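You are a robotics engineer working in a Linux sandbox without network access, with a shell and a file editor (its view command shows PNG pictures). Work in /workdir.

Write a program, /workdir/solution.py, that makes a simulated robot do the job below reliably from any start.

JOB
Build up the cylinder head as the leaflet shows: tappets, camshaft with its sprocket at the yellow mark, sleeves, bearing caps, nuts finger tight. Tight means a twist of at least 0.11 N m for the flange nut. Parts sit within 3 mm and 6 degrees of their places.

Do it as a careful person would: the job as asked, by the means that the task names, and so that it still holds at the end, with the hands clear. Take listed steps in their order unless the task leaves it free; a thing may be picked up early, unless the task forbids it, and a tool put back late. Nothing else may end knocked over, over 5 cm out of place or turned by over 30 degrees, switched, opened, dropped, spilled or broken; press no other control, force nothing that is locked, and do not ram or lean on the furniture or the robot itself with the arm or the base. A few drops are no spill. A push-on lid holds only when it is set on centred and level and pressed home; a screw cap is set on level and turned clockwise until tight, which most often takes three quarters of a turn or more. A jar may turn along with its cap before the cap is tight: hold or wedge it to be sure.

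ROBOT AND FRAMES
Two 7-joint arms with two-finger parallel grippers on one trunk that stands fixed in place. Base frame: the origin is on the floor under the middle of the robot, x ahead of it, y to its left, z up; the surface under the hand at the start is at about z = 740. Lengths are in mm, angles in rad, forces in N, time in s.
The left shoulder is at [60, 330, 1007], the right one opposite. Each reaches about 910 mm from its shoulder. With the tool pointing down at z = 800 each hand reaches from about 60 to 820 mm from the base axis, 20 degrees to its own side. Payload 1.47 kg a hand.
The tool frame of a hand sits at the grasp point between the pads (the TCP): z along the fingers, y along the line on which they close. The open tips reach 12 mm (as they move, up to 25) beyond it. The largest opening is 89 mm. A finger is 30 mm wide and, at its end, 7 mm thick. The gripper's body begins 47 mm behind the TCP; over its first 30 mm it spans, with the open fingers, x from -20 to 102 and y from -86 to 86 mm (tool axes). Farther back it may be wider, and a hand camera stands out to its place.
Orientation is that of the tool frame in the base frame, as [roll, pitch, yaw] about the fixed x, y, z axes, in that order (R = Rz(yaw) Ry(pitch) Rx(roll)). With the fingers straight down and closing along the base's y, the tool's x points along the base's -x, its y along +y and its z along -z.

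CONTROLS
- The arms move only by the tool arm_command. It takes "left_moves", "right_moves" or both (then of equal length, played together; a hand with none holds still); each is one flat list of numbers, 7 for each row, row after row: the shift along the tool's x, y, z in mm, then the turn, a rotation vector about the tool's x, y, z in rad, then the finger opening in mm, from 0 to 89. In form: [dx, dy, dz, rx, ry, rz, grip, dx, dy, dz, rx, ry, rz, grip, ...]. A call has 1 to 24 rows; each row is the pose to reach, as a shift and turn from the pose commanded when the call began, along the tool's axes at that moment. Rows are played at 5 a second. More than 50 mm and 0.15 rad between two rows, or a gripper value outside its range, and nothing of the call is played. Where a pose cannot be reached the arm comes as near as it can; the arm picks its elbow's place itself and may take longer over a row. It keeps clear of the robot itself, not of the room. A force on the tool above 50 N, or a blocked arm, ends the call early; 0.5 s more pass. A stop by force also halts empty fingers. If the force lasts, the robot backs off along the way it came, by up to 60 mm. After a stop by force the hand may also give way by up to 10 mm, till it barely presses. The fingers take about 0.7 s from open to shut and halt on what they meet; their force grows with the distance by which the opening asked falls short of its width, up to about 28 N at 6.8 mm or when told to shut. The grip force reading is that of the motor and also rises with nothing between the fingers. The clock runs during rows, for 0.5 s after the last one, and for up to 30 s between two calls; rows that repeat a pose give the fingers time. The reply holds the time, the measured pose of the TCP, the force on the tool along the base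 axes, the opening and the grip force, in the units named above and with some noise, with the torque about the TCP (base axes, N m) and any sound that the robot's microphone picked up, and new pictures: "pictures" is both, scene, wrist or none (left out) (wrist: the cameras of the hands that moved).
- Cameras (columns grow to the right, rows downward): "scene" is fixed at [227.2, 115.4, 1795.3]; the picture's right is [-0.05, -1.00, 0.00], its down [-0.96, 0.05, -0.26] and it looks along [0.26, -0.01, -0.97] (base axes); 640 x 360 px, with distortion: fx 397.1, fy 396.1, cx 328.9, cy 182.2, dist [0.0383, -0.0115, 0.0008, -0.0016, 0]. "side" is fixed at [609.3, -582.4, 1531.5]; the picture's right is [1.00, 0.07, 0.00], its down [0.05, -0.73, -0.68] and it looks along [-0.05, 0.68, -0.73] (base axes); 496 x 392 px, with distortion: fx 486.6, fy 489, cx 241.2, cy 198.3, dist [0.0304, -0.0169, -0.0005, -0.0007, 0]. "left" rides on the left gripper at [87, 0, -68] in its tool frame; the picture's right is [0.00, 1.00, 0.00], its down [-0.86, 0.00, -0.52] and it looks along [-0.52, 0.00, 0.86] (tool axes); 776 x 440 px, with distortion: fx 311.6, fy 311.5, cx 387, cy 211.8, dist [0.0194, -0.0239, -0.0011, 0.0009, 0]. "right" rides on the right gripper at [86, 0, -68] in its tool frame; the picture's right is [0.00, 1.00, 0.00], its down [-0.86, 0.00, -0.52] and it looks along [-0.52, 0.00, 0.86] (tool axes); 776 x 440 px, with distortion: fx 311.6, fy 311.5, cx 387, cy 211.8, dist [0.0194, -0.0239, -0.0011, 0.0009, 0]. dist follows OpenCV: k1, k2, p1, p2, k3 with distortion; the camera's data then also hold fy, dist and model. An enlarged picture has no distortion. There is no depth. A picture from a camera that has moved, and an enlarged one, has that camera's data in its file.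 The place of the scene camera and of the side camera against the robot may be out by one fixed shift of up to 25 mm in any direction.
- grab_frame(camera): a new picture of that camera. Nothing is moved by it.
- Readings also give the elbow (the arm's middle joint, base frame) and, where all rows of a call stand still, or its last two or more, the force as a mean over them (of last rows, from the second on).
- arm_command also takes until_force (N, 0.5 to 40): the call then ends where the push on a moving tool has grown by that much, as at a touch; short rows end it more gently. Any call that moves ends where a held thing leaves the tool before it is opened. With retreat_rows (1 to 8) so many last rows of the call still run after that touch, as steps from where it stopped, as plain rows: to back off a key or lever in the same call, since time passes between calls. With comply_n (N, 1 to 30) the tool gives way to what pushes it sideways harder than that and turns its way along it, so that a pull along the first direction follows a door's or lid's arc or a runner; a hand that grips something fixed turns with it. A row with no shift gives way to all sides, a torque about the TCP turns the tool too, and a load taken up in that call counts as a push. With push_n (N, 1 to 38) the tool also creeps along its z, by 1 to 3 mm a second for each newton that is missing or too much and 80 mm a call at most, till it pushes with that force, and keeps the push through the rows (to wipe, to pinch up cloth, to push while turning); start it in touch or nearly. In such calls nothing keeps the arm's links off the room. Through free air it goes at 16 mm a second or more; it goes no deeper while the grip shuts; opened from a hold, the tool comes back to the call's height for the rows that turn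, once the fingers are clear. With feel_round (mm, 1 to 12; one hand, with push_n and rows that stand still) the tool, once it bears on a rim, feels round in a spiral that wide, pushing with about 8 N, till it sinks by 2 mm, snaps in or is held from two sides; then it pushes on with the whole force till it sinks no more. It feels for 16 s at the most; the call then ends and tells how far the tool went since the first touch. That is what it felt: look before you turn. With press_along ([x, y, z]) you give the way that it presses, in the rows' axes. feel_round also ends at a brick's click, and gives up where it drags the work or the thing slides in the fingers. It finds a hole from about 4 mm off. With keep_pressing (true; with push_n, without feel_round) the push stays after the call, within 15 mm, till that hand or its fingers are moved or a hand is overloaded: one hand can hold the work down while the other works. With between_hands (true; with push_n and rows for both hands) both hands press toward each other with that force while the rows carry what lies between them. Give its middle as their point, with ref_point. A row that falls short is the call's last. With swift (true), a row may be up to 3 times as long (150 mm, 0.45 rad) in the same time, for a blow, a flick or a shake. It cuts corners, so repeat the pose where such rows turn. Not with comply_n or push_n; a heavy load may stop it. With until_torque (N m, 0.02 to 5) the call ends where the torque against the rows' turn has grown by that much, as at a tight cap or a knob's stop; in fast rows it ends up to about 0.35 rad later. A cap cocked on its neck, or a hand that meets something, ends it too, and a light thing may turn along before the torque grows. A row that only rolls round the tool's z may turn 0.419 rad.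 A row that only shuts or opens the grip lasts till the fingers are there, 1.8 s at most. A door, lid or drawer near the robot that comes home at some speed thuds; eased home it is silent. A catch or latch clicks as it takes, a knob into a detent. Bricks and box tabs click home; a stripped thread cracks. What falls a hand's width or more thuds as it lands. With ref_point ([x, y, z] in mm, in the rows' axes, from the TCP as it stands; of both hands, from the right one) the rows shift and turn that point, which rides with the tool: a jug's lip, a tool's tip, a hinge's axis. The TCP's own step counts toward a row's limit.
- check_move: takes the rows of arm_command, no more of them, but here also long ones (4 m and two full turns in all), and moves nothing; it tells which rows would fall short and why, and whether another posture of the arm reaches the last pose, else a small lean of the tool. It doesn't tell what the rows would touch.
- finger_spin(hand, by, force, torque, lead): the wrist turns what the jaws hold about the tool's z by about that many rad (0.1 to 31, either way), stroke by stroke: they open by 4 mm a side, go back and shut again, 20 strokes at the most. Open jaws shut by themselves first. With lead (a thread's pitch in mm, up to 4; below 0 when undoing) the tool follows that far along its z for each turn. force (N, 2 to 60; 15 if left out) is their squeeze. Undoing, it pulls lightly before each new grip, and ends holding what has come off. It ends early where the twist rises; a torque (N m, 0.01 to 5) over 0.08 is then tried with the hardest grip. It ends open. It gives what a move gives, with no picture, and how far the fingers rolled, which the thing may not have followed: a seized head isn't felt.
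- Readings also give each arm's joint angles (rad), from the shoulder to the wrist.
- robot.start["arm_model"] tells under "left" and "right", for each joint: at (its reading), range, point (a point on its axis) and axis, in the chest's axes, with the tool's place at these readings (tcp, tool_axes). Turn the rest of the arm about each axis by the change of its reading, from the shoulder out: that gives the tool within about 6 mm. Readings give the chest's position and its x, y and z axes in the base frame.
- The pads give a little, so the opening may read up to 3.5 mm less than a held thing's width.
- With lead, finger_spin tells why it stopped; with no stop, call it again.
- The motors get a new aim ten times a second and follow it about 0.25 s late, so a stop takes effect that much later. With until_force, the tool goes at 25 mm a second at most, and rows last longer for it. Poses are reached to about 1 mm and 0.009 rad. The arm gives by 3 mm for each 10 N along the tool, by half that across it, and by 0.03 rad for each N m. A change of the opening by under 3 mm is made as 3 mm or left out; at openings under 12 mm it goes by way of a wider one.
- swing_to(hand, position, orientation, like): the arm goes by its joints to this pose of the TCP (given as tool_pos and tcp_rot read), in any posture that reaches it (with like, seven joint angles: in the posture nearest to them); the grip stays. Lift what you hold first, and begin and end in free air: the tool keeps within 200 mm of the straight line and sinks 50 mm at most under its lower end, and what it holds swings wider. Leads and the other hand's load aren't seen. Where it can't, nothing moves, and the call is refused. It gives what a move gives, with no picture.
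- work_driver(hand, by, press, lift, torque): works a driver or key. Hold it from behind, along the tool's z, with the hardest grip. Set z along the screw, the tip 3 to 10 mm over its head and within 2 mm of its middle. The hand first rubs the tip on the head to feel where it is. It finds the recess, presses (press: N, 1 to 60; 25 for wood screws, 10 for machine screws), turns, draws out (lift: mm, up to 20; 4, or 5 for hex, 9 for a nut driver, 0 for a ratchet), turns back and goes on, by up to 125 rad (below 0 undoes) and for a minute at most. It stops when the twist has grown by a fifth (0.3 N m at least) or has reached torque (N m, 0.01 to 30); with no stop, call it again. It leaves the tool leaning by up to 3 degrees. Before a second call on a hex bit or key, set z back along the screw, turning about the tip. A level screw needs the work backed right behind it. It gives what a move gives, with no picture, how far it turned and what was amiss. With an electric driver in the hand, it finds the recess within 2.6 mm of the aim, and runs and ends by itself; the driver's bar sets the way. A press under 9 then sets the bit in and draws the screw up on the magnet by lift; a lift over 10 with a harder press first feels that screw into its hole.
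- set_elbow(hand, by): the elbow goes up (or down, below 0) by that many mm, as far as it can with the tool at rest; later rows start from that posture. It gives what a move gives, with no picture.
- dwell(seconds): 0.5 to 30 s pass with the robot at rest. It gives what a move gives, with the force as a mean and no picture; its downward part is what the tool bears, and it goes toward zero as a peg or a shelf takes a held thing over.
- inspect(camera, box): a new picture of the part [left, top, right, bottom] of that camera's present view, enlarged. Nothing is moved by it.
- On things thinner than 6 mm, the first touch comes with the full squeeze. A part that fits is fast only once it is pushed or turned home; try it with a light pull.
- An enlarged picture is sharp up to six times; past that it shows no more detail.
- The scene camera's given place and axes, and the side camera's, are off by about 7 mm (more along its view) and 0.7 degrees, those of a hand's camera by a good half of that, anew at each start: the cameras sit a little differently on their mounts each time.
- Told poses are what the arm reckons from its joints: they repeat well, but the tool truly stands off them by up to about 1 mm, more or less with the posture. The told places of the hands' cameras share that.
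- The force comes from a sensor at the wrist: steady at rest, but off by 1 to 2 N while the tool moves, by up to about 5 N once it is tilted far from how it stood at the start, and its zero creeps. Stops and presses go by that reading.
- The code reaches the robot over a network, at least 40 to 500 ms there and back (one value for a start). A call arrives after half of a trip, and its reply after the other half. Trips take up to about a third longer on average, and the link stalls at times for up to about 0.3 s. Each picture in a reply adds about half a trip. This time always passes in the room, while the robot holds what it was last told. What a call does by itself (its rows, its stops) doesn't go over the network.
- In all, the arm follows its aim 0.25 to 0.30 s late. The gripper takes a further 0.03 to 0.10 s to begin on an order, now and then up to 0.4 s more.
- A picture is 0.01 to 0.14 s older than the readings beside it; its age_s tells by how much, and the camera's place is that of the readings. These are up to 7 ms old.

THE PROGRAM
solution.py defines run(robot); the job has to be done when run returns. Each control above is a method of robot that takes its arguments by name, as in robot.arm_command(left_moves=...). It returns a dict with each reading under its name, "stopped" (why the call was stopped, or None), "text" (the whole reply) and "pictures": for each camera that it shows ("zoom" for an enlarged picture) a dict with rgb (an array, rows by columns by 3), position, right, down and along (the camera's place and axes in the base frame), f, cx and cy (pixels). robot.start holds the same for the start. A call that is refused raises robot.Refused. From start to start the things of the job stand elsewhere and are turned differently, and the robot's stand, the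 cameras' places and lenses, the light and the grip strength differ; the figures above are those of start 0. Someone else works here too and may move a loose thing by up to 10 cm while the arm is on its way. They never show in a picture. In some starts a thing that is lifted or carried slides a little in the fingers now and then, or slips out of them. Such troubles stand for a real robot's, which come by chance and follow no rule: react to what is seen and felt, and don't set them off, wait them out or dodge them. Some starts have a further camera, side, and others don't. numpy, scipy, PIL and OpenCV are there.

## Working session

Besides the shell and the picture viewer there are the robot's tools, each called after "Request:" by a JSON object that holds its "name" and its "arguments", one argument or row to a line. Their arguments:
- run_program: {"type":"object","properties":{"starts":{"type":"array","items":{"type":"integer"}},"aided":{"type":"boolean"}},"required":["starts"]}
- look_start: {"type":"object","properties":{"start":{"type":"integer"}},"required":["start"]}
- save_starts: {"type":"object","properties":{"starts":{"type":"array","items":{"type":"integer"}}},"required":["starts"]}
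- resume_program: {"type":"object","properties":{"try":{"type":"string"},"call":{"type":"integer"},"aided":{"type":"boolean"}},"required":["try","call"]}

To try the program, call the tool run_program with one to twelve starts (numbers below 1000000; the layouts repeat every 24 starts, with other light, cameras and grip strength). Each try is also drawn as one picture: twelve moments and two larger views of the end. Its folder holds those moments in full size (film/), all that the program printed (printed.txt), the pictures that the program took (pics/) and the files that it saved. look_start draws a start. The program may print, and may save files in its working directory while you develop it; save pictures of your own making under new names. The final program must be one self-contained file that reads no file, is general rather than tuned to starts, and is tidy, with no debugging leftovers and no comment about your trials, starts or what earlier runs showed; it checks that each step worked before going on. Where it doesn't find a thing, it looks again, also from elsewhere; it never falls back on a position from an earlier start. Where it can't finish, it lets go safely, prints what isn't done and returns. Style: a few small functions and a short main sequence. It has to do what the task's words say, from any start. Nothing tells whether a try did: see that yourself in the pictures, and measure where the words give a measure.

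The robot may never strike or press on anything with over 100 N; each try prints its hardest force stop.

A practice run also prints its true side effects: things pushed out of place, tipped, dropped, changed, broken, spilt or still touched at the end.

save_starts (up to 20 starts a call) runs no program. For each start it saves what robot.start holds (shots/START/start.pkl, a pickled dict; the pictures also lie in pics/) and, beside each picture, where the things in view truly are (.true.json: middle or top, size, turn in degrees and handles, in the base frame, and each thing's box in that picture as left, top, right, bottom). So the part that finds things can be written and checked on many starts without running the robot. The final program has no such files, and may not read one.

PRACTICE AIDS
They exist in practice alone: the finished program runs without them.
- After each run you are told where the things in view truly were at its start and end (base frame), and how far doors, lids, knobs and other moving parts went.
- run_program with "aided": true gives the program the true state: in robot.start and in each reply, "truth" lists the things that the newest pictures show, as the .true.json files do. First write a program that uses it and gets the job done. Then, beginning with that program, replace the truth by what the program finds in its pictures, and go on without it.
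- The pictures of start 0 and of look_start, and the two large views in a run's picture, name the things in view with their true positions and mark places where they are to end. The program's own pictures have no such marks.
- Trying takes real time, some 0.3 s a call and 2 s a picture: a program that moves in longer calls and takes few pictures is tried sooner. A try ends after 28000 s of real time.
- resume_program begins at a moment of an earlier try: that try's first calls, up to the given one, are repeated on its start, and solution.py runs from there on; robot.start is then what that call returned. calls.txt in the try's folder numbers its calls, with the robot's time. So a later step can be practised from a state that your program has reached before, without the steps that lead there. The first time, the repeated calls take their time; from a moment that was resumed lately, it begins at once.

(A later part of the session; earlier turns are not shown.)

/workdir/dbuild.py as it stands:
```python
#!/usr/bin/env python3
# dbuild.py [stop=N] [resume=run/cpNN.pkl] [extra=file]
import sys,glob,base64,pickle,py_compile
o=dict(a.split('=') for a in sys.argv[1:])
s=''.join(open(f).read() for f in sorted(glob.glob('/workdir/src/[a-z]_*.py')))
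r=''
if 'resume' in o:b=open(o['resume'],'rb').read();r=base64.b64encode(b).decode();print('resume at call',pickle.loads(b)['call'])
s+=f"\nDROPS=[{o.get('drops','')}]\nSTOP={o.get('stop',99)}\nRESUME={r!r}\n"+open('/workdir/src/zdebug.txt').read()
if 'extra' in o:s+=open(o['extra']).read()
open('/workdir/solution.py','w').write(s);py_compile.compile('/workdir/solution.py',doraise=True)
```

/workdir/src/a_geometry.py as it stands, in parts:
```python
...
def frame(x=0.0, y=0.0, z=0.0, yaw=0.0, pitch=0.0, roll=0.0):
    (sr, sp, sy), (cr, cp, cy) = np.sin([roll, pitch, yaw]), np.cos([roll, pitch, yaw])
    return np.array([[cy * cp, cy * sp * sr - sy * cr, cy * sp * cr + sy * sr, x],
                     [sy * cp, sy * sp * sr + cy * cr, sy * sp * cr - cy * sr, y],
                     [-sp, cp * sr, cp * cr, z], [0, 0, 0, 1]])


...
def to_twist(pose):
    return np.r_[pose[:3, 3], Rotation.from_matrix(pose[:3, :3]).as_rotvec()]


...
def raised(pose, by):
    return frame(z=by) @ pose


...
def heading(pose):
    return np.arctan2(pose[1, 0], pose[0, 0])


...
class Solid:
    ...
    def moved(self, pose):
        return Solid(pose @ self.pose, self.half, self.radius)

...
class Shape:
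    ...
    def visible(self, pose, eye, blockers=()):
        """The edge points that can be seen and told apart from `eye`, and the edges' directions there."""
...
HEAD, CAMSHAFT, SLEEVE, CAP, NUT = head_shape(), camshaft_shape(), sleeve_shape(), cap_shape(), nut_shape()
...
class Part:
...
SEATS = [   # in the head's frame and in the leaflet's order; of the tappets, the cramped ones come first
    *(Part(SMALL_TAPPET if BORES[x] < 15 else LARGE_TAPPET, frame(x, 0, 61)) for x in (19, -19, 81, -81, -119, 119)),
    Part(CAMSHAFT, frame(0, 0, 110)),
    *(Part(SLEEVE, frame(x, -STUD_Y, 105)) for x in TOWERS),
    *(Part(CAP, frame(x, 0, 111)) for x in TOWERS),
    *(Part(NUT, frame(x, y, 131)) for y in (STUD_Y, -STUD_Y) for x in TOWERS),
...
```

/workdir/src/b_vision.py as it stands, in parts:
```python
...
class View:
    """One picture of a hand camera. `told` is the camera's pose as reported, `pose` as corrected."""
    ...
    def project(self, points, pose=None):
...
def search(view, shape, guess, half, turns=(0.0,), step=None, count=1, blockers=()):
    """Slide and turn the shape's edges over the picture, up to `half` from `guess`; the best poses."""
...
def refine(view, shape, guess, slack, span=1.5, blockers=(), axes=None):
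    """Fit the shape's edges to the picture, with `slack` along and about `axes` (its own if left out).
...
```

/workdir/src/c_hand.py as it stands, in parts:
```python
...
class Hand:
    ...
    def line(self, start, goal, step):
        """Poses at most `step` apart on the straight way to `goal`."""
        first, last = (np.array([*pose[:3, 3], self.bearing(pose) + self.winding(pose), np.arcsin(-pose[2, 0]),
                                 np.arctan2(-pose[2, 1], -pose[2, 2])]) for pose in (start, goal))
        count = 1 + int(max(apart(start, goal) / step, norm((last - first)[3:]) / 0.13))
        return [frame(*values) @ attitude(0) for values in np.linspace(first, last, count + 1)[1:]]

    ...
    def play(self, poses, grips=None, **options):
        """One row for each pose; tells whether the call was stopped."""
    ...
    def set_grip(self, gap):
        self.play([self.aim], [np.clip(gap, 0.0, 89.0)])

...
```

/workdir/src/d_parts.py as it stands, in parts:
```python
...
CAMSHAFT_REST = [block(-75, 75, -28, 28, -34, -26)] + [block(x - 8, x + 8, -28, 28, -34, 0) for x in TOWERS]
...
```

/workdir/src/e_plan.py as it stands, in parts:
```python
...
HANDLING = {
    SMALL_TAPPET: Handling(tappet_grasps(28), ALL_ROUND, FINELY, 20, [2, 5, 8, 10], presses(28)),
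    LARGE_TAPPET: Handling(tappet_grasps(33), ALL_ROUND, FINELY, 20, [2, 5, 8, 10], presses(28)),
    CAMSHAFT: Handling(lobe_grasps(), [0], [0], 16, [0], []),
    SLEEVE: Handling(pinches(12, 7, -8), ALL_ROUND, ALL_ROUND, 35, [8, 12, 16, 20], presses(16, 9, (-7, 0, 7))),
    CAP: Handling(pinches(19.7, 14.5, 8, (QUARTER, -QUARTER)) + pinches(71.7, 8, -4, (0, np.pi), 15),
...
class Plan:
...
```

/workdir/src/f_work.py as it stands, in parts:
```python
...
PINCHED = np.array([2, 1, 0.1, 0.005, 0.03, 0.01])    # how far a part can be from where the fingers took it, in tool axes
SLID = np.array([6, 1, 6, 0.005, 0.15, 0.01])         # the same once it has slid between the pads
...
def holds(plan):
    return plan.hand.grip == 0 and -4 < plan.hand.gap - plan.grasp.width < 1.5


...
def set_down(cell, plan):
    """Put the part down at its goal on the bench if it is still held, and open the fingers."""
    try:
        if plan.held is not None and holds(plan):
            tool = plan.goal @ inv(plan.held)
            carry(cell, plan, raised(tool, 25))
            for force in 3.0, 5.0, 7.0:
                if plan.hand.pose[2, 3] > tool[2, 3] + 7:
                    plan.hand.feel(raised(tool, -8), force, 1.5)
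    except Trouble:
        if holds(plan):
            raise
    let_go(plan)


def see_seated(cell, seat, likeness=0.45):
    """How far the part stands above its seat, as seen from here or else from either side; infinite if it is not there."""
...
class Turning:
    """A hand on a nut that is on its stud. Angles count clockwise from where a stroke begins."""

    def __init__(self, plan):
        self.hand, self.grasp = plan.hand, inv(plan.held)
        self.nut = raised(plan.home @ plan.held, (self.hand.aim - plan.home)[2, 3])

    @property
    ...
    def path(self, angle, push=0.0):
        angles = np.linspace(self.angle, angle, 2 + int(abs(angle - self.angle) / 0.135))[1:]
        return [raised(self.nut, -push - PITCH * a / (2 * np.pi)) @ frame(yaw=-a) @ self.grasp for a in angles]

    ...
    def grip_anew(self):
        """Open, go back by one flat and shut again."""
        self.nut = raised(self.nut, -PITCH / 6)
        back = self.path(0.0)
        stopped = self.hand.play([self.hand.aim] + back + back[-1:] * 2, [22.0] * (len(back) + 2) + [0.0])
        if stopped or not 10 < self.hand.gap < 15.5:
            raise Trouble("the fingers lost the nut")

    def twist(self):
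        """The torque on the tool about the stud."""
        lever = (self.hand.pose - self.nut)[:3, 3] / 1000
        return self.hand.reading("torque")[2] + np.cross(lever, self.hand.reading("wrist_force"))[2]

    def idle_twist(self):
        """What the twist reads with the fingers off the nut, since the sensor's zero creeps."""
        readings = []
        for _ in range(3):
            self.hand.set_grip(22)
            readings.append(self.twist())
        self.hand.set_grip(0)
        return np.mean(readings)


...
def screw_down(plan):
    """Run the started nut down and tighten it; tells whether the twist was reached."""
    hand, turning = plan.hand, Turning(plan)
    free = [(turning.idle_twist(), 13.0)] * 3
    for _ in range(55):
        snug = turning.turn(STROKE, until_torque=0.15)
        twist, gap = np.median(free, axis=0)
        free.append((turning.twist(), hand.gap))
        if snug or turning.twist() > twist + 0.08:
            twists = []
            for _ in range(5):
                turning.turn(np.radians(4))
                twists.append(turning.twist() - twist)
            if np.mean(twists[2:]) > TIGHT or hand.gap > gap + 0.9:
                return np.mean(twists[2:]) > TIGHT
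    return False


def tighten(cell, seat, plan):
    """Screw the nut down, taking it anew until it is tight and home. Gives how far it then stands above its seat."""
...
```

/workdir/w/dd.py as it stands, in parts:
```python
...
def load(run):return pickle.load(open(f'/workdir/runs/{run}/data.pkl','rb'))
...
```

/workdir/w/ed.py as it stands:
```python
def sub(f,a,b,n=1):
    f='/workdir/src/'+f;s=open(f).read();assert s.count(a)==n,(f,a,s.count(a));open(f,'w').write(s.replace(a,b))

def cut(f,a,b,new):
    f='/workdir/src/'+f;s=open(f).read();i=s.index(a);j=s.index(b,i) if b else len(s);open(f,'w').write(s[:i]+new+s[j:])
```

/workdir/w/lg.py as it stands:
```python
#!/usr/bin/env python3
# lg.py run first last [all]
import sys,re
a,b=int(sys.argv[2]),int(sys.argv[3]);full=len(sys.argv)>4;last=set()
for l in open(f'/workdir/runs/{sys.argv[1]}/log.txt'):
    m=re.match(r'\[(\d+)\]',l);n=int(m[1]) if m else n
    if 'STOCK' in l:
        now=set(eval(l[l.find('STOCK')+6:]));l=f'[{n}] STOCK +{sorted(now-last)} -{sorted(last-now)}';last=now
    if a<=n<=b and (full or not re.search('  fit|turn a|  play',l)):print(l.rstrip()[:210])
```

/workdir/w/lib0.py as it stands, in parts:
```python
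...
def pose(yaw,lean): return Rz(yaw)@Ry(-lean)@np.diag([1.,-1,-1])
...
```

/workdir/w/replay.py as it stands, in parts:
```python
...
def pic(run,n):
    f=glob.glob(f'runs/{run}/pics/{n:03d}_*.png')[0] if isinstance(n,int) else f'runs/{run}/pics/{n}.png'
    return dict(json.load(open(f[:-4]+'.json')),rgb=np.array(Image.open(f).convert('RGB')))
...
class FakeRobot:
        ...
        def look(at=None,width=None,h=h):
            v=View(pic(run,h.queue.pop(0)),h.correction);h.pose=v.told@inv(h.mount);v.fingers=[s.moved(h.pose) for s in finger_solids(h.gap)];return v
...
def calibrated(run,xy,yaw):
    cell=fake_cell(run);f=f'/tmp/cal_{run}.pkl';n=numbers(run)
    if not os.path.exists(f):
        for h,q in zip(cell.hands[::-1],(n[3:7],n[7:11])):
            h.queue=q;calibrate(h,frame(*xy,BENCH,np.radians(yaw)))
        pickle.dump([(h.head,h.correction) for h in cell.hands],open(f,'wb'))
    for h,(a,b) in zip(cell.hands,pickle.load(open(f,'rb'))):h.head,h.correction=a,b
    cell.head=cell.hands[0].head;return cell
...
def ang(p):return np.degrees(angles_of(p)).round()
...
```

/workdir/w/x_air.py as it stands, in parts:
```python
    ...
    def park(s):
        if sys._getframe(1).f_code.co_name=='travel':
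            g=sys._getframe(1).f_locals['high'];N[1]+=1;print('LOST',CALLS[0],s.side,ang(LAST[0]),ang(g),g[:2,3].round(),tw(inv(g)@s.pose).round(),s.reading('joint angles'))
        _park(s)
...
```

```bash
cd /workdir; cat > w/r108.py <<'E'
exec(open('/workdir/w/replay.py').read())
def tw(p):return to_twist(p)*[1,1,1,57.3,57.3,57.3]
ims=[]
for run,xy,yaw,held_pics,after in ('053_start108',(740,-39.5),-95,(462,469),(517,525,532,539,546)),('053_start117',None,None,(493,),(517,524,531,539,546)):
    if xy is None:
        import re
        c=[pickle.load(open(f,'rb'))['head'] for f in glob.glob('runs/*_start21/cp00.pkl')][0];xy=c[:2,3];yaw=np.degrees(heading(c))
    cell=calibrated(run,xy,yaw);cell.mounted=SEATS[:11];h=cell.hands[0];print(run,h.head[:3,3],tw(h.correction))
    for n in held_pics:
        h.gap=12.9;h.queue=[n];v=h.look();lean=-np.arcsin(-h.pose[2,0]);print(n,'tool',h.pose[:3,3],ang(h.pose))
        g=min(HANDLING[NUT].grasps,key=lambda g:abs(g.pose[2,0]-h.pose[2,0]));guess=h.pose@inv(g.pose);pads=h.pose@frame(z=20);print(' grasp',ang(g.pose),g.pose[:3,3])
        still,s1=refine(v,NUT,guess,PINCHED,1.5,axes=pads);slid,s2=refine(v,NUT,refine(v,NUT,guess,SLID,4.,axes=pads)[0],SLID,1.,axes=pads)
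        print('  still',tw(inv(guess)@still),s1,'slid',tw(inv(guess)@slid),s2)
        for p in still,slid:
            im=(255*(pic(run,n)['rgb'][:,:,::-1]/255.)**.5).astype(np.uint8).copy()
            for u in v.project(NUT.visible(p,v.eye,v.fingers)[0]):cv2.circle(im,(int(u[0]*16),int(u[1]*16)),12,(0,255,0),-1,cv2.LINE_AA,4)
            ims.append(cv2.resize(im[60:360,240:540],(600,600)))
    for n in after:
        h.gap=20;h.queue=[n];cell.at_work=h
        try:s=see_seated(cell,SEATS[11],0)
        except Exception as e:s=e
        print(n,'tool-45',h.pose[:3,3]-[0,0,45],ang(h.pose),'seen',s,'nominal home',(h.head@SEATS[11].pose@g.pose)[2,3])
cv2.imwrite('w/m.png',np.vstack([np.hstack(ims[0::2]),np.hstack(ims[1::2])]))
E
OMP_NUM_THREADS=1 python3 w/r108.py
```

```text
053_start108 [738.3  -40.5  738.37] [ 3.3  -0.06 -3.22 -0.14  0.48  0.07]
462 tool [766.09   6.81 921.91] [  0. -29.   5.]
 grasp [ -0. -30.   0.] [-2.29  0.   33.4 ]
  still [ 0.87 -0.17 -0.14  0.03 -2.19 -0.04] 0.8441558441558441 slid [ 1.07 -0.18 -0.02  0.05 -3.07 -0.08] 0.7974683544303798
469 tool [766.11   8.09 922.02] [  0. -28.   5.]
 grasp [ -0. -30.   0.] [-2.29  0.   33.4 ]
  still [ 1.32 -0.22  0.58 -0.03 -0.54  0.02] 0.7176470588235294 slid [ 0.84 -0.14 -1.67 -0.01 -1.   -0.02] 0.8674698795180723
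517 tool-45 [765.58   9.31 911.07] [  0. -27.   5.] seen 4.190961924070621 nominal home 902.7673108462944
525 tool-45 [766.4    7.72 907.63] [ -0. -27.   5.] seen 4.629339885122931 nominal home 902.7673108462944
532 tool-45 [765.9    7.81 908.79] [  0. -27.   5.] seen 4.0537100041945 nominal home 902.7673108462944
539 tool-45 [766.74   7.21 907.42] [  0. -27.   5.] seen 4.153830364677788 nominal home 902.7673108462944
546 tool-45 [766.68   7.95 907.22] [  0. -27.   5.] seen 4.6477378691225795 nominal home 902.7673108462944
053_start117 [742.52  16.72 738.34] [ 1.46  3.6   3.04  0.11  0.08 -0.09]
493 tool [763.8   68.58 920.85] [  0. -25.  13.]
 grasp [ -0. -25.   0.] [-0.56  0.   33.25]
  still [-0.38 -0.2  -0.21  0.01 -0.11  0.01] 0.37037037037037035 slid [ -1.17   0.54 -11.46   0.05 -12.7   -0.01] 0.5769230769230769
517 tool-45 [765.58  66.97 913.89] [  0. -25.  13.] seen 7.093809179795812 nominal home 902.5862142372667
524 tool-45 [765.89  67.02 910.35] [  0. -25.  12.] seen 7.1907273983724735 nominal home 902.5862142372667
531 tool-45 [765.96  67.54 910.36] [  0. -25.  13.] seen 6.964393496859202 nominal home 902.5862142372667
539 tool-45 [765.47  67.59 911.01] [ -0. -25.  13.] seen 7.182066585756388 nominal home 902.5862142372667
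546 tool-45 [766.09  67.6  911.01] [  0. -25.  13.] seen 7.232859705333908 nominal home 902.5862142372667
```

View /workdir/w/m.png

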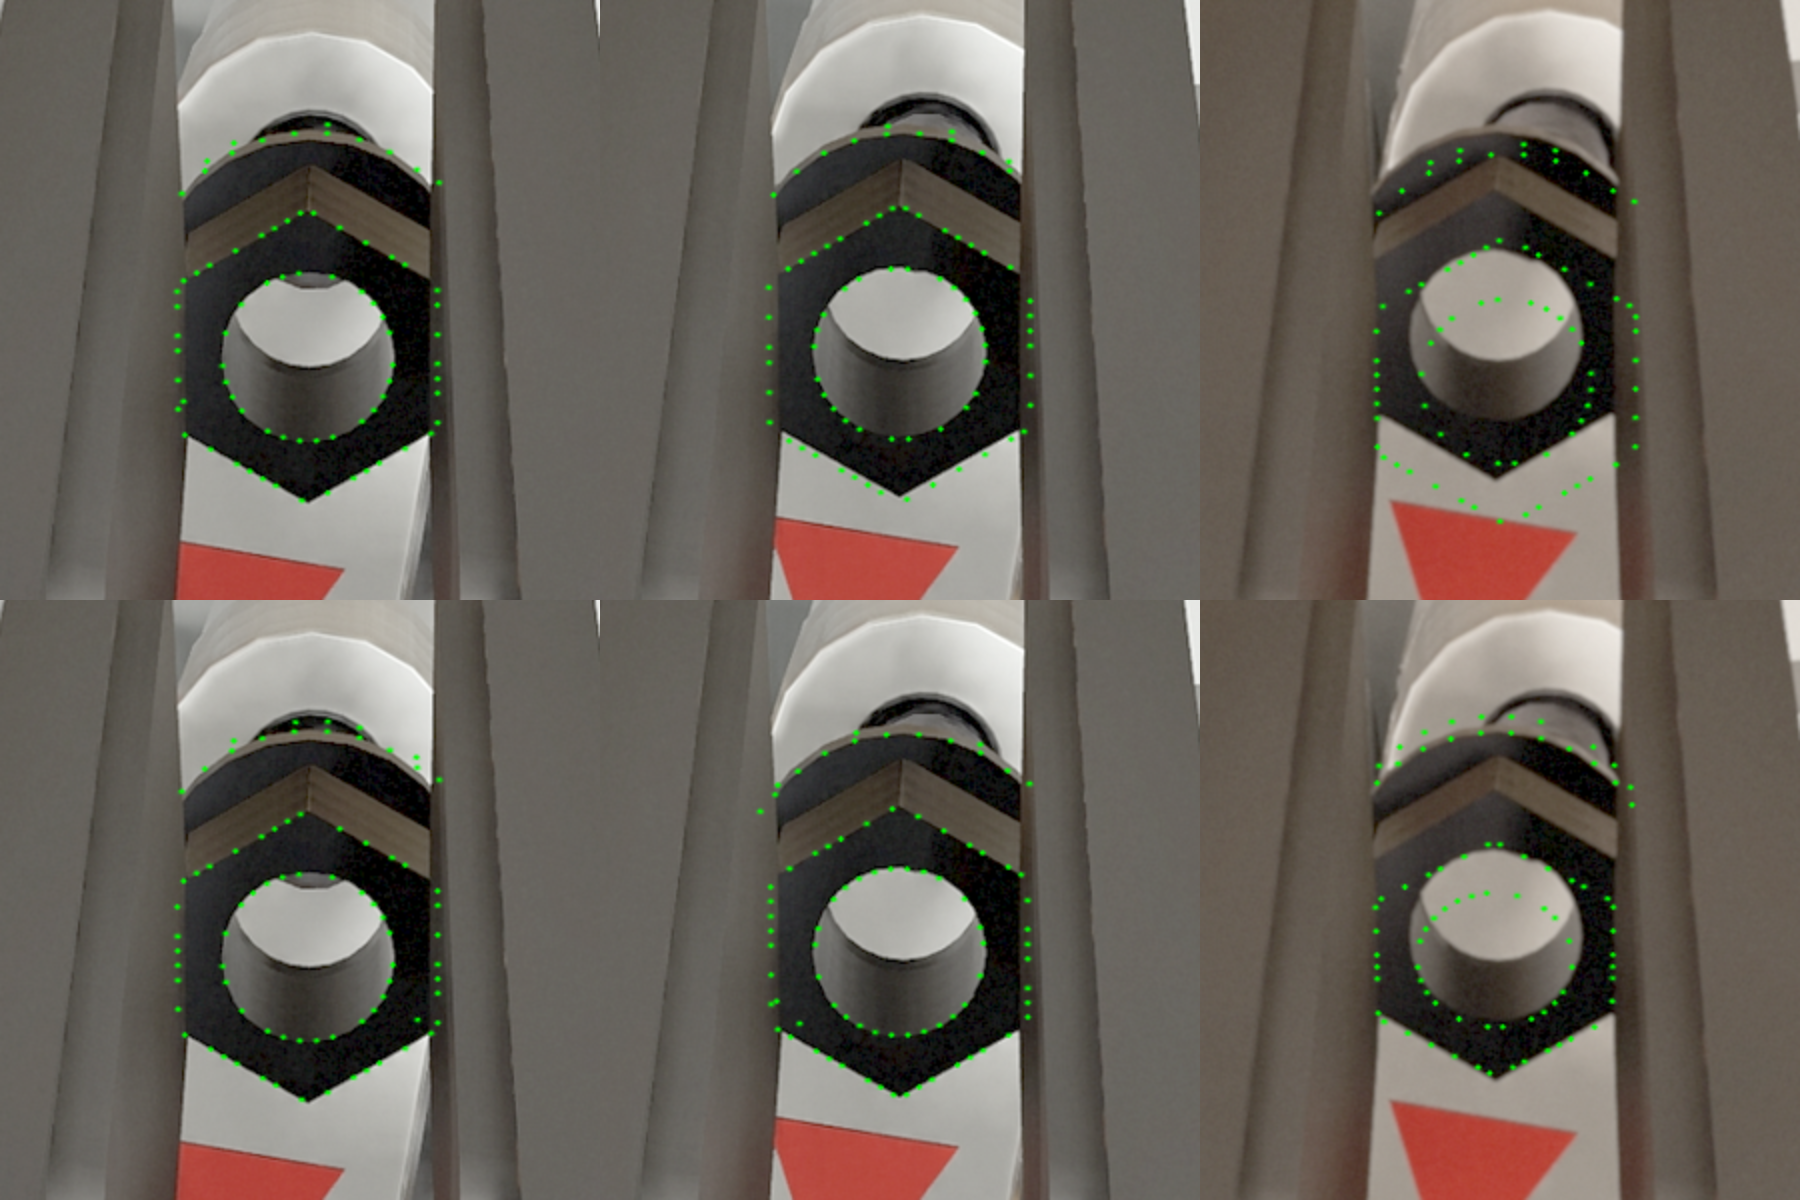

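```bash
cd /workdir; python3 - <<'E'
import re,glob
for f in sorted(glob.glob('runs/052_*/log.txt')):
    L=open(f).read().split('\n');print(f)
    for i,l in enumerate(L):
        if 'play start_thread' in l and ' 4 err' in l:
            def g(l):
                m=re.search(r'err \[(.*?)\] z (\S+) F \[(.*?)\].*gap (\S+)',l)
                return 'none' if not m else 'ez %5.1f z %s Fz %5.1f'%(float(m[1].split()[2]),m[2],float(m[3].split()[2]))
            print('  ',l[:6],'touch',g(L[i-1]),'| pull',g(l),'| rest',g(L[i+1]) if 'start_thread' in L[i+1] else 'NOT CAUGHT')
E
grep -h TROUBLE runs/052_*/log.txt; python3 w/lg.py 052_start102 834 880 all
```

```text
runs/052_start100/log.txt
   [379]  touch ez   9.4 z 913.6 Fz   0.7 | pull ez  -4.5 z 913.2 Fz  -5.1 | rest ez  -0.5 z 913.2 Fz  -0.6
   [496]  touch ez   7.8 z 912.2 Fz  -0.8 | pull ez  -4.5 z 911.8 Fz  -4.1 | rest ez  -0.5 z 911.8 Fz  -1.0
   [611]  touch ez   7.4 z 911.1 Fz   0.7 | pull ez  -4.3 z 910.9 Fz  -7.7 | rest ez  -0.3 z 910.9 Fz  -4.8
   [716]  touch ez   7.0 z 911.3 Fz   0.3 | pull ez  -4.5 z 910.9 Fz  -8.8 | rest ez  -0.5 z 910.9 Fz  -5.4
runs/052_start101/log.txt
   [411]  touch ez   7.3 z 911.6 Fz   0.5 | pull ez  -4.4 z 911.3 Fz  -8.0 | rest ez  -0.4 z 911.3 Fz  -4.9
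   [514]  touch ez   6.3 z 909.9 Fz   0.1 | pull ez  -4.3 z 909.7 Fz  -5.0 | rest ez  -0.2 z 909.8 Fz  -2.5
   [620]  touch ez   7.2 z 908.8 Fz   0.0 | pull ez  -4.2 z 908.7 Fz  -4.8 | rest ez  -0.3 z 908.6 Fz  -1.2
   [724]  touch ez   6.9 z 907.9 Fz   0.1 | pull ez  -4.3 z 907.7 Fz  -8.7 | rest ez  -0.3 z 907.7 Fz  -3.8
runs/052_start102/log.txt
   [443]  touch ez   9.2 z 911.4 Fz   0.9 | pull ez  -4.3 z 911.2 Fz  -4.6 | rest ez  -0.3 z 911.2 Fz  -0.1
   [546]  touch ez   9.2 z 910.6 Fz   0.2 | pull ez  -4.3 z 910.4 Fz  -9.6 | rest ez  -0.3 z 910.4 Fz  -4.2
   [735]  touch ez   9.0 z 909.6 Fz  -0.6 | pull ez  -4.3 z 909.4 Fz  -7.5 | rest ez  -0.3 z 909.4 Fz  -2.9
   [840]  touch ez  10.9 z 909.3 Fz   1.2 | pull ez  -4.4 z 909.0 Fz  -5.5 | rest ez  -0.4 z 909.0 Fz  -0.8
runs/052_start103/log.txt
   [438]  touch ez   6.3 z 908.9 Fz   0.6 | pull ez  -4.3 z 908.7 Fz  -8.0 | rest ez  -0.3 z 908.7 Fz  -3.1
   [542]  touch ez   5.7 z 906.9 Fz   0.5 | pull ez  -4.5 z 906.5 Fz  -3.6 | rest ez  -0.5 z 906.5 Fz   0.1
   [648]  touch ez   6.5 z 910.6 Fz  -0.1 | pull ez  -4.4 z 910.3 Fz  -9.0 | rest ez  -0.3 z 910.4 Fz  -4.5
   [753]  touch ez   7.1 z 911.1 Fz   0.1 | pull ez  -4.1 z 911.1 Fz  -9.7 | rest ez  -0.2 z 911.0 Fz  -4.5
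runs/052_start104/log.txt
   [423]  touch ez   5.8 z 908.4 Fz   0.2 | pull ez  -4.1 z 908.4 Fz  -8.0 | rest ez  -0.1 z 908.4 Fz  -3.4
   [526]  touch ez   6.1 z 911.1 Fz  -0.4 | pull ez  -4.2 z 911.0 Fz  -8.6 | rest ez  -0.2 z 911.0 Fz  -3.8
   [631]  touch ez   6.4 z 908.1 Fz  -0.6 | pull ez  -4.1 z 908.1 Fz  -9.1 | rest ez  -0.2 z 908.0 Fz  -3.8
   [736]  touch ez   6.2 z 909.5 Fz  -0.5 | pull ez  -4.1 z 909.5 Fz -10.0 | rest ez  -0.1 z 909.5 Fz  -5.3
runs/052_start106/log.txt
   [385]  touch ez   7.2 z 911.6 Fz   0.2 | pull ez  -4.5 z 911.2 Fz  -4.5 | rest ez  -0.5 z 911.2 Fz  -1.2
   [489]  touch ez   6.7 z 908.5 Fz   0.0 | pull ez  -4.4 z 908.2 Fz  -5.0 | rest ez  -0.4 z 908.2 Fz  -0.4
   [595]  touch ez   8.0 z 911.3 Fz  -0.1 | pull ez  -4.5 z 910.9 Fz  -5.2 | rest ez  -0.5 z 910.9 Fz  -1.6
   [700]  touch ez   8.0 z 908.4 Fz  -1.2 | pull ez  -4.4 z 908.1 Fz  -6.8 | rest ez  -0.4 z 908.1 Fz  -2.7
runs/052_start111/log.txt
   [575]  touch ez   6.4 z 910.6 Fz   1.9 | pull ez  -4.5 z 910.2 Fz  -5.0 | rest ez  -0.5 z 910.2 Fz  -1.4
   [680]  touch ez   7.1 z 911.2 Fz  -1.4 | pull ez  -4.4 z 910.9 Fz  -6.3 | rest ez  -0.5 z 910.8 Fz  -2.0
   [802]  touch ez   6.6 z 912.3 Fz   0.6 | pull ez  -4.7 z 911.7 Fz  -2.6 | rest ez  -0.7 z 911.7 Fz   0.1
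   [908]  touch ez   8.2 z 912.3 Fz   0.5 | pull ez  -4.4 z 912.0 Fz  -2.5 | rest ez  -0.4 z 912.0 Fz   1.6
runs/052_start62/log.txt
   [461]  touch ez   7.3 z 907.9 Fz  -0.4 | pull ez  -4.2 z 907.8 Fz  -7.9 | rest ez  -0.2 z 907.8 Fz  -1.8
   [564]  touch ez   7.9 z 909.4 Fz  -0.5 | pull ez  -4.3 z 909.2 Fz  -6.7 | rest ez  -0.3 z 909.2 Fz  -2.0
   [669]  touch ez   6.8 z 908.2 Fz  -0.5 | pull ez  -4.3 z 908.0 Fz  -9.1 | rest ez  -0.3 z 908.0 Fz  -3.1
   [772]  touch ez   7.6 z 910.1 Fz  -0.5 | pull ez  -4.5 z 909.7 Fz  -8.9 | rest ez  -0.5 z 909.7 Fz  -1.4
runs/052_start96/log.txt
   [412]  touch ez   6.7 z 910.1 Fz   0.2 | pull ez  -4.1 z 910.1 Fz  -5.6 | rest ez  -0.1 z 910.1 Fz  -0.9
   [517]  touch ez   6.8 z 911.6 Fz  -1.9 | pull ez  -4.3 z 911.4 Fz -11.1 | rest ez  -0.3 z 911.4 Fz  -7.4
   [623]  touch ez   7.4 z 911.6 Fz   0.6 | pull ez  -4.4 z 911.3 Fz  -4.9 | rest ez  -0.4 z 911.3 Fz  -1.8
   [729]  touch ez   8.3 z 910.7 Fz   1.6 | pull ez  -4.5 z 910.3 Fz  -3.7 | rest ez  -0.5 z 910.3 Fz   0.1
runs/052_start97/log.txt
   [410]  touch ez   6.4 z 910.9 Fz  -0.1 | pull ez  -4.3 z 910.7 Fz  -7.6 | rest ez  -0.3 z 910.7 Fz  -2.9
   [513]  touch ez   7.2 z 910.8 Fz   0.9 | pull ez  -4.6 z 910.3 Fz  -4.0 | rest ez  -0.7 z 910.2 Fz  -1.8
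   [620]  touch ez   9.4 z 912.0 Fz   0.6 | pull ez  -4.5 z 911.6 Fz  -4.8 | rest ez  -0.5 z 911.6 Fz  -0.1
   [723]  touch ez   9.4 z 912.8 Fz   0.7 | pull ez  -4.5 z 912.4 Fz  -4.6 | rest ez  -0.6 z 912.3 Fz  -0.2
runs/052_start98/log.txt
   [401]  touch ez   7.9 z 911.6 Fz  -0.6 | pull ez  -4.4 z 911.3 Fz  -4.7 | rest ez  -0.4 z 911.3 Fz  -2.7
   [506]  touch ez   7.2 z 909.5 Fz   0.0 | pull ez  -4.4 z 909.2 Fz  -4.9 | rest ez  -0.4 z 909.2 Fz  -0.7
   [611]  touch ez   8.6 z 912.0 Fz   0.2 | pull ez  -4.5 z 911.6 Fz  -6.6 | rest ez  -0.5 z 911.6 Fz  -2.1
   [715]  touch ez   7.2 z 908.4 Fz  -0.4 | pull ez  -4.4 z 908.1 Fz  -8.3 | rest ez  -0.4 z 908.1 Fz  -3.7
runs/052_start99/log.txt
   [537]  touch ez   7.2 z 910.2 Fz  -1.2 | pull ez  -4.0 z 910.3 Fz  -4.4 | rest ez   0.0 z 910.3 Fz  -1.9
   [663]  touch ez   9.2 z 909.4 Fz   0.0 | pull ez  -4.4 z 909.1 Fz  -5.1 | rest ez  -0.4 z 909.1 Fz  -0.7
   [767]  touch ez   7.5 z 908.6 Fz  -0.4 | pull ez  -4.4 z 908.3 Fz  -8.8 | rest ez  -0.4 z 908.3 Fz  -3.6
   [948]  touch ez   7.7 z 911.5 Fz  -0.5 | pull ez  -4.4 z 911.2 Fz  -9.4 | rest ez  -0.4 z 911.2 Fz  -4.9
[62] TROUBLE in pick a part has been moved
[62] TROUBLE in pick a part has been moved
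[391] TROUBLE in pick the left arm was stopped in row 3 (left hand): the held thing left the tool; the commanded pose is now the measured one
[651] TROUBLE in insert the left arm was stopped in row 18 (left hand): the held thing left the tool; the commanded pose is now the measured one
[852] TROUBLE in screw_down the fingers lost the nut
[88] TROUBLE in pick a part has been moved
[371] TROUBLE in insert the left arm was stopped in row 5 (left hand): the held thing left the tool; the commanded pose is now the measured one
[261] TROUBLE in insert the left arm was stopped in row 7 (left hand): the held thing left the tool; the commanded pose is now the measured one
[151] TROUBLE in pick a part has been moved
[339] TROUBLE in pick a part has been moved
[183] TROUBLE in pick a part has been moved
[192] TROUBLE in pick a part has been moved
[91] TROUBLE in pick a part has been moved
[147] TROUBLE in insert the right arm was stopped in row 8 (right hand): the held thing left the tool; the commanded pose is now the measured one
[184] TROUBLE in insert the right arm was stopped in row 6 (right hand): the held thing left the tool; the commanded pose is now the measured one
[635] TROUBLE in insert the right arm was stopped in row 7 (right hand): the held thing left the tool; the commanded pose is now the measured one
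[866] TROUBLE in insert the nut is not in the fingers as it was taken
[893] TROUBLE in insert the nut is not in the fingers as it was taken
[919] TROUBLE in insert the nut is not in the fingers as it was taken
[834]   fit see_held nut d [ 0.76 -0.03  0.   -0.    1.21  0.04] score 0.37
[834]   fit see_held nut d [ 1.41  0.12  1.52 -0.   10.88 -0.03] score 0.44
[834]   fit see_held nut d [-0.06 -0.09  0.14 -0.    0.38  0.01] score 0.41
[835]   fit see_head head d [-1.11  0.26 -0.65  0.   -0.    0.02] score 0.80
[837]   play settle r 2 err [0.76 0.6  0.93] z 909.3 F [2.3 0.3 3.6] T [-0.05  0.14  0.02] gap 12.9
[838]   play <genexpr> r 7 err [ 0.76  0.6  10.93] z 909.3 F [1.5 0.7 1.2] T [-0.09  0.17  0.  ] gap 12.9 stopped in row 4 (right hand): the force on the tool changed by as much as
[840]   play start_thread r 4 err [ 1.49 -0.48 -4.39] z 909.0 F [ 8.5  2.5 -5.5] T [-0.02 -0.04  0.03] gap 12.9
[841]   play start_thread r 2 err [ 1.49 -0.48 -0.39] z 909.0 F [ 6.8  1.7 -0.8] T [-0.06  0.06  0.04] gap 12.9
[841] INSERTED joints [ 0.28  0.71  0.17  1.21 -0.11  1.25  0.59]
[852]   play grip_anew r 11 err [-1.04  0.3   2.54] z 911.1 F [1.7 0.2 1.8] T [-0.05  0.23  0.02] gap 0.0 stopped in row 11 (right hand): the held thing left the tool; the commanded
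[852] TROUBLE in screw_down the fingers lost the nut
[855]   fit see_head head d [-1.35  0.44 -0.03  0.   -0.    0.08] score 0.74
[855]   fit see_seated nut d [-0.06 -0.07 -0.28  0.08 -0.05  0.1 ] score 0.32
[855]   fit see_seated nut d [-0.01  0.    0.02  0.    0.03 -0.14] score 0.28
[855]   fit see_seated nut d [-0.08 -0.03 -0.11  0.02 -0.03 -0.01] score 0.29
[855]   fit see_seated nut d [-0.18 -0.02  1.4  -0.01 -0.11  0.18] score 0.25
[855]   fit see_seated nut d [ 0.08  0.07  2.89 -0.2   0.09 -0.1 ] score 0.51
[855]   fit see_seated nut d [-0.03 -0.03 -0.39 -0.   -0.03  0.23] score 0.35
[855]   fit see_seated nut d [-0.07 -0.03 -0.96 -0.02 -0.09  0.09] score 0.37
[855]   fit see_seated nut d [ 0.04 -0.   -0.31  0.01  0.09 -0.05] score 0.24
[855]   fit see_seated nut d [ 0.11  0.09 -1.01 -0.18  0.1   0.2 ] score 0.48
[855]   fit see_seated nut d [ 0.2   0.1  -1.17 -0.22  0.19  0.69] score 0.66
[855]   fit see_seated nut d [ 0.17  0.03 -1.09 -0.08  0.2  -0.47] score 0.58
[855]   fit see_seated nut d [ 0.09 -0.01 -0.99 -0.03  0.15 -0.08] score 0.46
[855]   fit see_seated nut d [ 0.01  0.02 -2.4  -0.01  0.03  0.09] score 0.24
[855]   fit see_seated nut d [ 0.05  0.04 -2.52 -0.03  0.02 -0.01] score 0.29
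[855]   fit see_seated nut d [ 0.06  0.02 -0.03 -0.07  0.05  0.02] score 0.25
[855]   fit see_seated nut d [-0.12 -0.   -1.75  0.01 -0.11 -0.04] score 0.25
[855] SEATED 6.83
[858]   play <genexpr> r 10 err [ 0.36 -0.3  -0.6 ] z 903.6 F [1.1 0.3 0.5] T [-0.06  0.17  0.02] gap 22.8
```

```bash
cd /workdir; python3 - <<'E'
exec(open('/workdir/w/ed.py').read())
sub('f_work.py','''    def __init__(self, plan):
        self.hand, self.grasp = plan.hand, inv(plan.held)
        self.nut = raised(plan.home @ plan.held, (self.hand.aim - plan.home)[2, 3])
''','''    def __init__(self, plan, highest=np.inf):
        self.hand, self.grasp = plan.hand, inv(plan.held)
        self.nut = raised(plan.home @ plan.held, min(highest, (self.hand.aim - plan.home)[2, 3]))
''',1)
sub('f_work.py','''        """What the twist reads with the fingers off the nut, since the sensor's zero creeps."""
        readings = []
        for _ in range(3):
            self.hand.set_grip(22)
            readings.append(self.twist())
        self.hand.set_grip(0)
        return np.mean(readings)
''','''        """Open the fingers and centre them on the nut. Gives what the twist then reads, since the sensor's zero creeps."""
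        self.hand.set_grip(22)
        readings = []
        for _ in range(3):
            self.hand.play(self.hand.line(self.hand.aim, self.path(self.angle)[-1], 3.0))
            readings.append(self.twist())
        return np.mean(readings)
''',1)
sub('f_work.py','''    hand, turning = plan.hand, Turning(plan)
    free = [(turning.idle_twist(), 13.0)] * 3
''','''    hand, turning = plan.hand, Turning(plan, HANDLING[NUT].entry + 0.5)
    free = [(turning.idle_twist(), 13.0)] * 3
    turning.grip_anew()
''',1)
sub('f_work.py','''    for _ in range(5):
        try:
            tight = holds(plan) and screw_down(plan)
''','''    as_planned = frame(y=plan.held[1, 3]) @ inv(plan.grasp.pose)   # the nut may have slid to the edge of the pads
    plan.home, plan.held = plan.home @ plan.held @ inv(as_planned), as_planned
    for _ in range(6):
        try:
            tight = plan.hand.grip == 0 and screw_down(plan)
''',1)
E
grep -n "def frame" -A8 src/a_geometry.py; sed -n '/^class Cell/,/^def take_stock/p' src/d_parts.py | head -90
```

```text
30:def frame(x=0.0, y=0.0, z=0.0, yaw=0.0, pitch=0.0, roll=0.0):
31-    (sr, sp, sy), (cr, cp, cy) = np.sin([roll, pitch, yaw]), np.cos([roll, pitch, yaw])
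32-    return np.array([[cy * cp, cy * sp * sr - sy * cr, cy * sp * cr + sy * sr, x],
33-                     [sy * cp, sy * sp * sr + cy * cr, sy * sp * cr - cy * sr, y],
34-                     [-sp, cp * sr, cp * cr, z], [0, 0, 0, 1]])
35-
36-
37-def from_twist(twist):
38-    """The pose for a shift and a rotation vector."""
class Cell:
    """The two hands and all that is known about the bench. Mounted parts are in the head's frame."""

    def __init__(self, robot):
        self.hands = [Hand(robot, side) for side in ("left", "right")]
        self.at_work, self.head, self.loose, self.mounted, self.rest = None, None, [], [], []
        self.found, self.views = [], {}   # the parts as first seen on the bench, and a picture from each lookout

    def note(self, part):
        self.loose.append(part)
        self.found.append(part)

    def misses(self, shape):
        return sum(part.shape is shape for part in self.loose + self.mounted) < sum(seat.shape is shape for seat in SEATS)

    def built(self, head):
        return [solid for part in self.mounted for solid in part.shape.placed(head @ part.pose)]

    def solids(self):
        fixed = [solid.moved(self.head) for solid in HEAD.solids + ENGINE]
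        return fixed + self.built(self.head) + self.rest + [solid for part in self.loose for solid in part.solids]

    def without(self, part):
        cell = copy(self)
        cell.loose = [other for other in self.loose if other is not part]
        return cell

    def clear_for(self, hand):
        for other in self.hands:
            if other is not hand:
                other.park()
        self.at_work = hand
        return hand


def unlike_wood(rgb, valid):
    """Which cells show bare wood, and which differ clearly from the wood around them."""
    warmth = np.log((rgb[..., 0] + 5) / (rgb[..., 2] + 5))
    warm = valid & (warmth > 0.2)
    usual = np.median(warmth[warm])
    wood = (valid & (abs(warmth - usual) < 0.55 * usual) & (rgb[..., 0] > 0.5 * np.median(rgb[warm, 0]))).astype(np.float32)
    ground = cv2.GaussianBlur(rgb * wood[..., None], (0, 0), 10) / (cv2.GaussianBlur(wood, (0, 0), 10)[..., None] + 1e-6)
    ratio = np.log((rgb + 10) / (ground + 10))
    return wood > 0, valid & ((abs(ratio).max(2) > 0.5) | (abs(ratio[..., 0] - ratio[..., 2]) > 0.55 * usual))


def islands(odd, wood):
    """The boxes of the small odd patches that have mostly wood around them."""
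    patches, _ = label(cv2.morphologyEx(odd.astype(np.uint8), cv2.MORPH_CLOSE, None))
    for number, box in enumerate(find_objects(patches), 1):
        patch = (patches == number).astype(np.uint8)
        if patch.sum() > 20 and all(0 < side.start and side.stop < min(len(odd), side.start + 80) for side in box):
            shore = cv2.dilate(patch, None, iterations=7) > cv2.dilate(patch, None, iterations=2)
            if wood[shore].mean() > 0.62:
                yield box


def is_brass(view, shape, pose):
    top = apply(pose, np.vstack([ring(5.2, shape.face - depth)[:, :3] for depth in (0, 5)]))
    red, _, blue = view.colours(view.project(top)).T + 5
    return np.median(red / blue) > 1.7


def locate(view, shape, guess, play, turns=(0.0,), count=1, blockers=()):
    """Fits of a part that rests near `guess`, as (pose, score), the best first."""
    poses = search(view, shape, guess, play, turns, count=count, blockers=view.fingers) + [guess] * (count == 1)
    poses += [pose @ frame(yaw=np.pi) for pose in poses if shape is CAP]
    slack = np.array([5, 5, 0, 0, 0, 0 if len(shape.turns) == 1 and abs(guess[2, 2]) > 0.9 else 0.2])
    fits = [refine(view, shape, pose, slack, blockers=blockers, axes=frame(*shape.middle(pose))) for pose in poses]
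    return sorted(fits, key=lambda fit: -fit[1])


def identify(hand, cell, point, size, likeness=0.5):
    """Enlarge a spot on the bench and note the parts that stand there."""
    view, fits = hand.look(point, 2 * size + 70), []
    for shape in (shape for shape in SMALL_PARTS if shape is not CAP or size > 50):
        for pose, score in locate(view, shape, frame(*point[:2], BENCH), size / 2 + 8, shape.turns, 2):
            if score > likeness and is_brass(view, shape, pose) == (shape is SLEEVE):
                fits.append((score ** 2 * len(shape.visible(pose, view.eye)[0]), Part(shape, pose)))
    for _, part in sorted(fits, key=lambda fit: -fit[0]):
        if distance_to(cell.solids())(part.middle[None])[0] > 5:
            cell.note(part)


class Overhead:
    """A picture redrawn as a map of the bench around a point, with the cells that show wood and those that do not."""

    def __init__(self, view, around, half):
        self.view, self.half, self.centre = view, half, np.r_[around[:2], BENCH + 10]
        self.rgb, self.valid, self.ticks = view.from_above(self.centre, half, 1.5)
```

```bash
cd /workdir; python3 - <<'E'
exec(open('/workdir/w/ed.py').read())
sub('f_work.py','''        except Trouble:
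            tight = False
''','''        except Trouble:   # the fingers have shut above the nut, or on its flange
            tight, plan.home = False, raised(plan.home, np.sign(plan.hand.gap - plan.grasp.width))
''',1)
E
sed -i "s/who not in('move','turn','grip_anew','set_grip')/who not in('move','set_grip')/" src/zdebug.txt
cat > w/mk108.py <<'E'
exec(open('/workdir/w/replay.py').read())
st=pickle.load(open('runs/052_start100/cp11.pkl','rb'));cal=pickle.load(open('/tmp/cal_053_start108.pkl','rb'))
st['call']=463;st['head']=cal[0][0];st['views']={};st['at_work']=0
st['loose']=[('nut',frame(x,y,740,np.radians(t))) for x,y,t in((530,-204,-126),(605,-225,-35),(668,-363,-101))];st['found']=st['loose']+[('nut',frame(763,-247,740)),('nut',frame(550,144,740)),('nut',frame(503,-42,740))]
st['rest']=[(s.pose,s.half,s.radius) for s in (s.moved(frame(617,3,774,np.radians(-98))) for s in CAMSHAFT_REST)]
for h,(a,b),g in zip(st['hands'],cal,(0,26.7)):h['head'],h['correction'],h['grip']=a,b,g
pickle.dump(st,open('w/cp108.pkl','wb'))
E
python3 w/mk108.py
cat > w/x_108.py <<'E'

def experiment(cell):
    for h in cell.hands:
        h.mount=inv(h.pose)@View(h.robot.grab_frame(camera=h.side)['pictures'][h.side],np.eye(4)).told
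    h=cell.hands[0];seat=SEATS[11];g=HANDLING[NUT].grasps[7];goal=frame(*(h.head@seat.pose)[:3,3],0.085)
    plan=Plan(h,Part(NUT,goal),g,goal,goal,0,inv(g.pose),goal@g.pose)
    print('height',tighten(cell,seat,plan));cell.mounted.append(seat);h.park()
E
./dbuild.py resume=w/cp108.pkl extra=w/x_108.py
```

```text
resume at call 463
```

Request:
{"name": "resume_program", "arguments": {
  "try": "053_start108",
  "call": 463
}}

```text
start 108: the program ran to its end; ended at 1085 s after 53 calls; force stops 0; side effects: none; picture: runs/055_start108/film.png
truly, at the start (base frame, mm): small tappet middle [550.0, 144.0, 754.0], turned -160.0 degrees; large tappet middle [503.0, -42.0, 754.0], turned -80.0 degrees; large tappet middle [502.0, -116.0, 754.0], turned 156.0 degrees; small tappet middle [636.0, 177.0, 754.0], turned -7.0 degrees; small tappet middle [518.0, 85.0, 754.0], turned 174.0 degrees; large tappet middle [579.0, -294.0, 754.0], turned -103.0 degrees; camshaft middle [615.0, -13.0, 774.0], turned -98.0 degrees; dowel sleeve middle [674.0, 243.0, 748.0], turned 159.0 degrees; bearing cap middle [609.0, 229.0, 750.0], turned -84.0 degrees; dowel sleeve middle [705.0, 224.0, 748.0], turned 84.0 degrees; bearing cap middle [818.0, 204.0, 750.0], turned -149.0 degrees; flange nut middle [530.0, -204.0, 746.0], turned -126.0 degrees; flange nut middle [763.0, -247.0, 746.0], turned 127.0 degrees; flange nut middle [605.0, -225.0, 746.0], turned -35.0 degrees; flange nut middle [668.0, -363.0, 746.0], turned -101.0 degrees; camshaft rest middle [616.0, 3.0, 757.0], turned -98.0 degrees
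truly, at the end (base frame, mm): small tappet middle [738.0, -58.0, 815.0], turned -169.0 degrees; large tappet middle [741.0, -21.0, 815.0], turned -121.0 degrees; large tappet middle [747.0, 41.0, 815.0], turned -151.0 degrees; small tappet middle [750.0, 79.0, 815.0], turned 27.0 degrees; small tappet middle [733.0, -120.0, 815.0], turned 127.0 degrees; large tappet middle [729.0, -158.0, 815.0], turned 33.0 degrees; camshaft middle [738.0, -56.0, 850.0], turned -95.0 degrees; bearing cap middle [736.0, -89.0, 861.0], turned -95.0 degrees; dowel sleeve middle [718.0, 12.0, 853.0], turned 9.0 degrees; bearing cap middle [745.0, 10.0, 860.0], turned -95.0 degrees; flange nut middle [530.0, -204.0, 746.0], turned -126.0 degrees; flange nut middle [770.0, 8.0, 877.0], turned 151.0 degrees; flange nut middle [605.0, -225.0, 746.0], turned -35.0 degrees; flange nut middle [668.0, -363.0, 746.0], turned -101.0 degrees; plug boot middle [467.0, -427.0, 749.0], turned 175.0 degrees; plug boot middle [505.0, -431.0, 749.0], turned -5.0 degrees
height 0.9951545293471327
```

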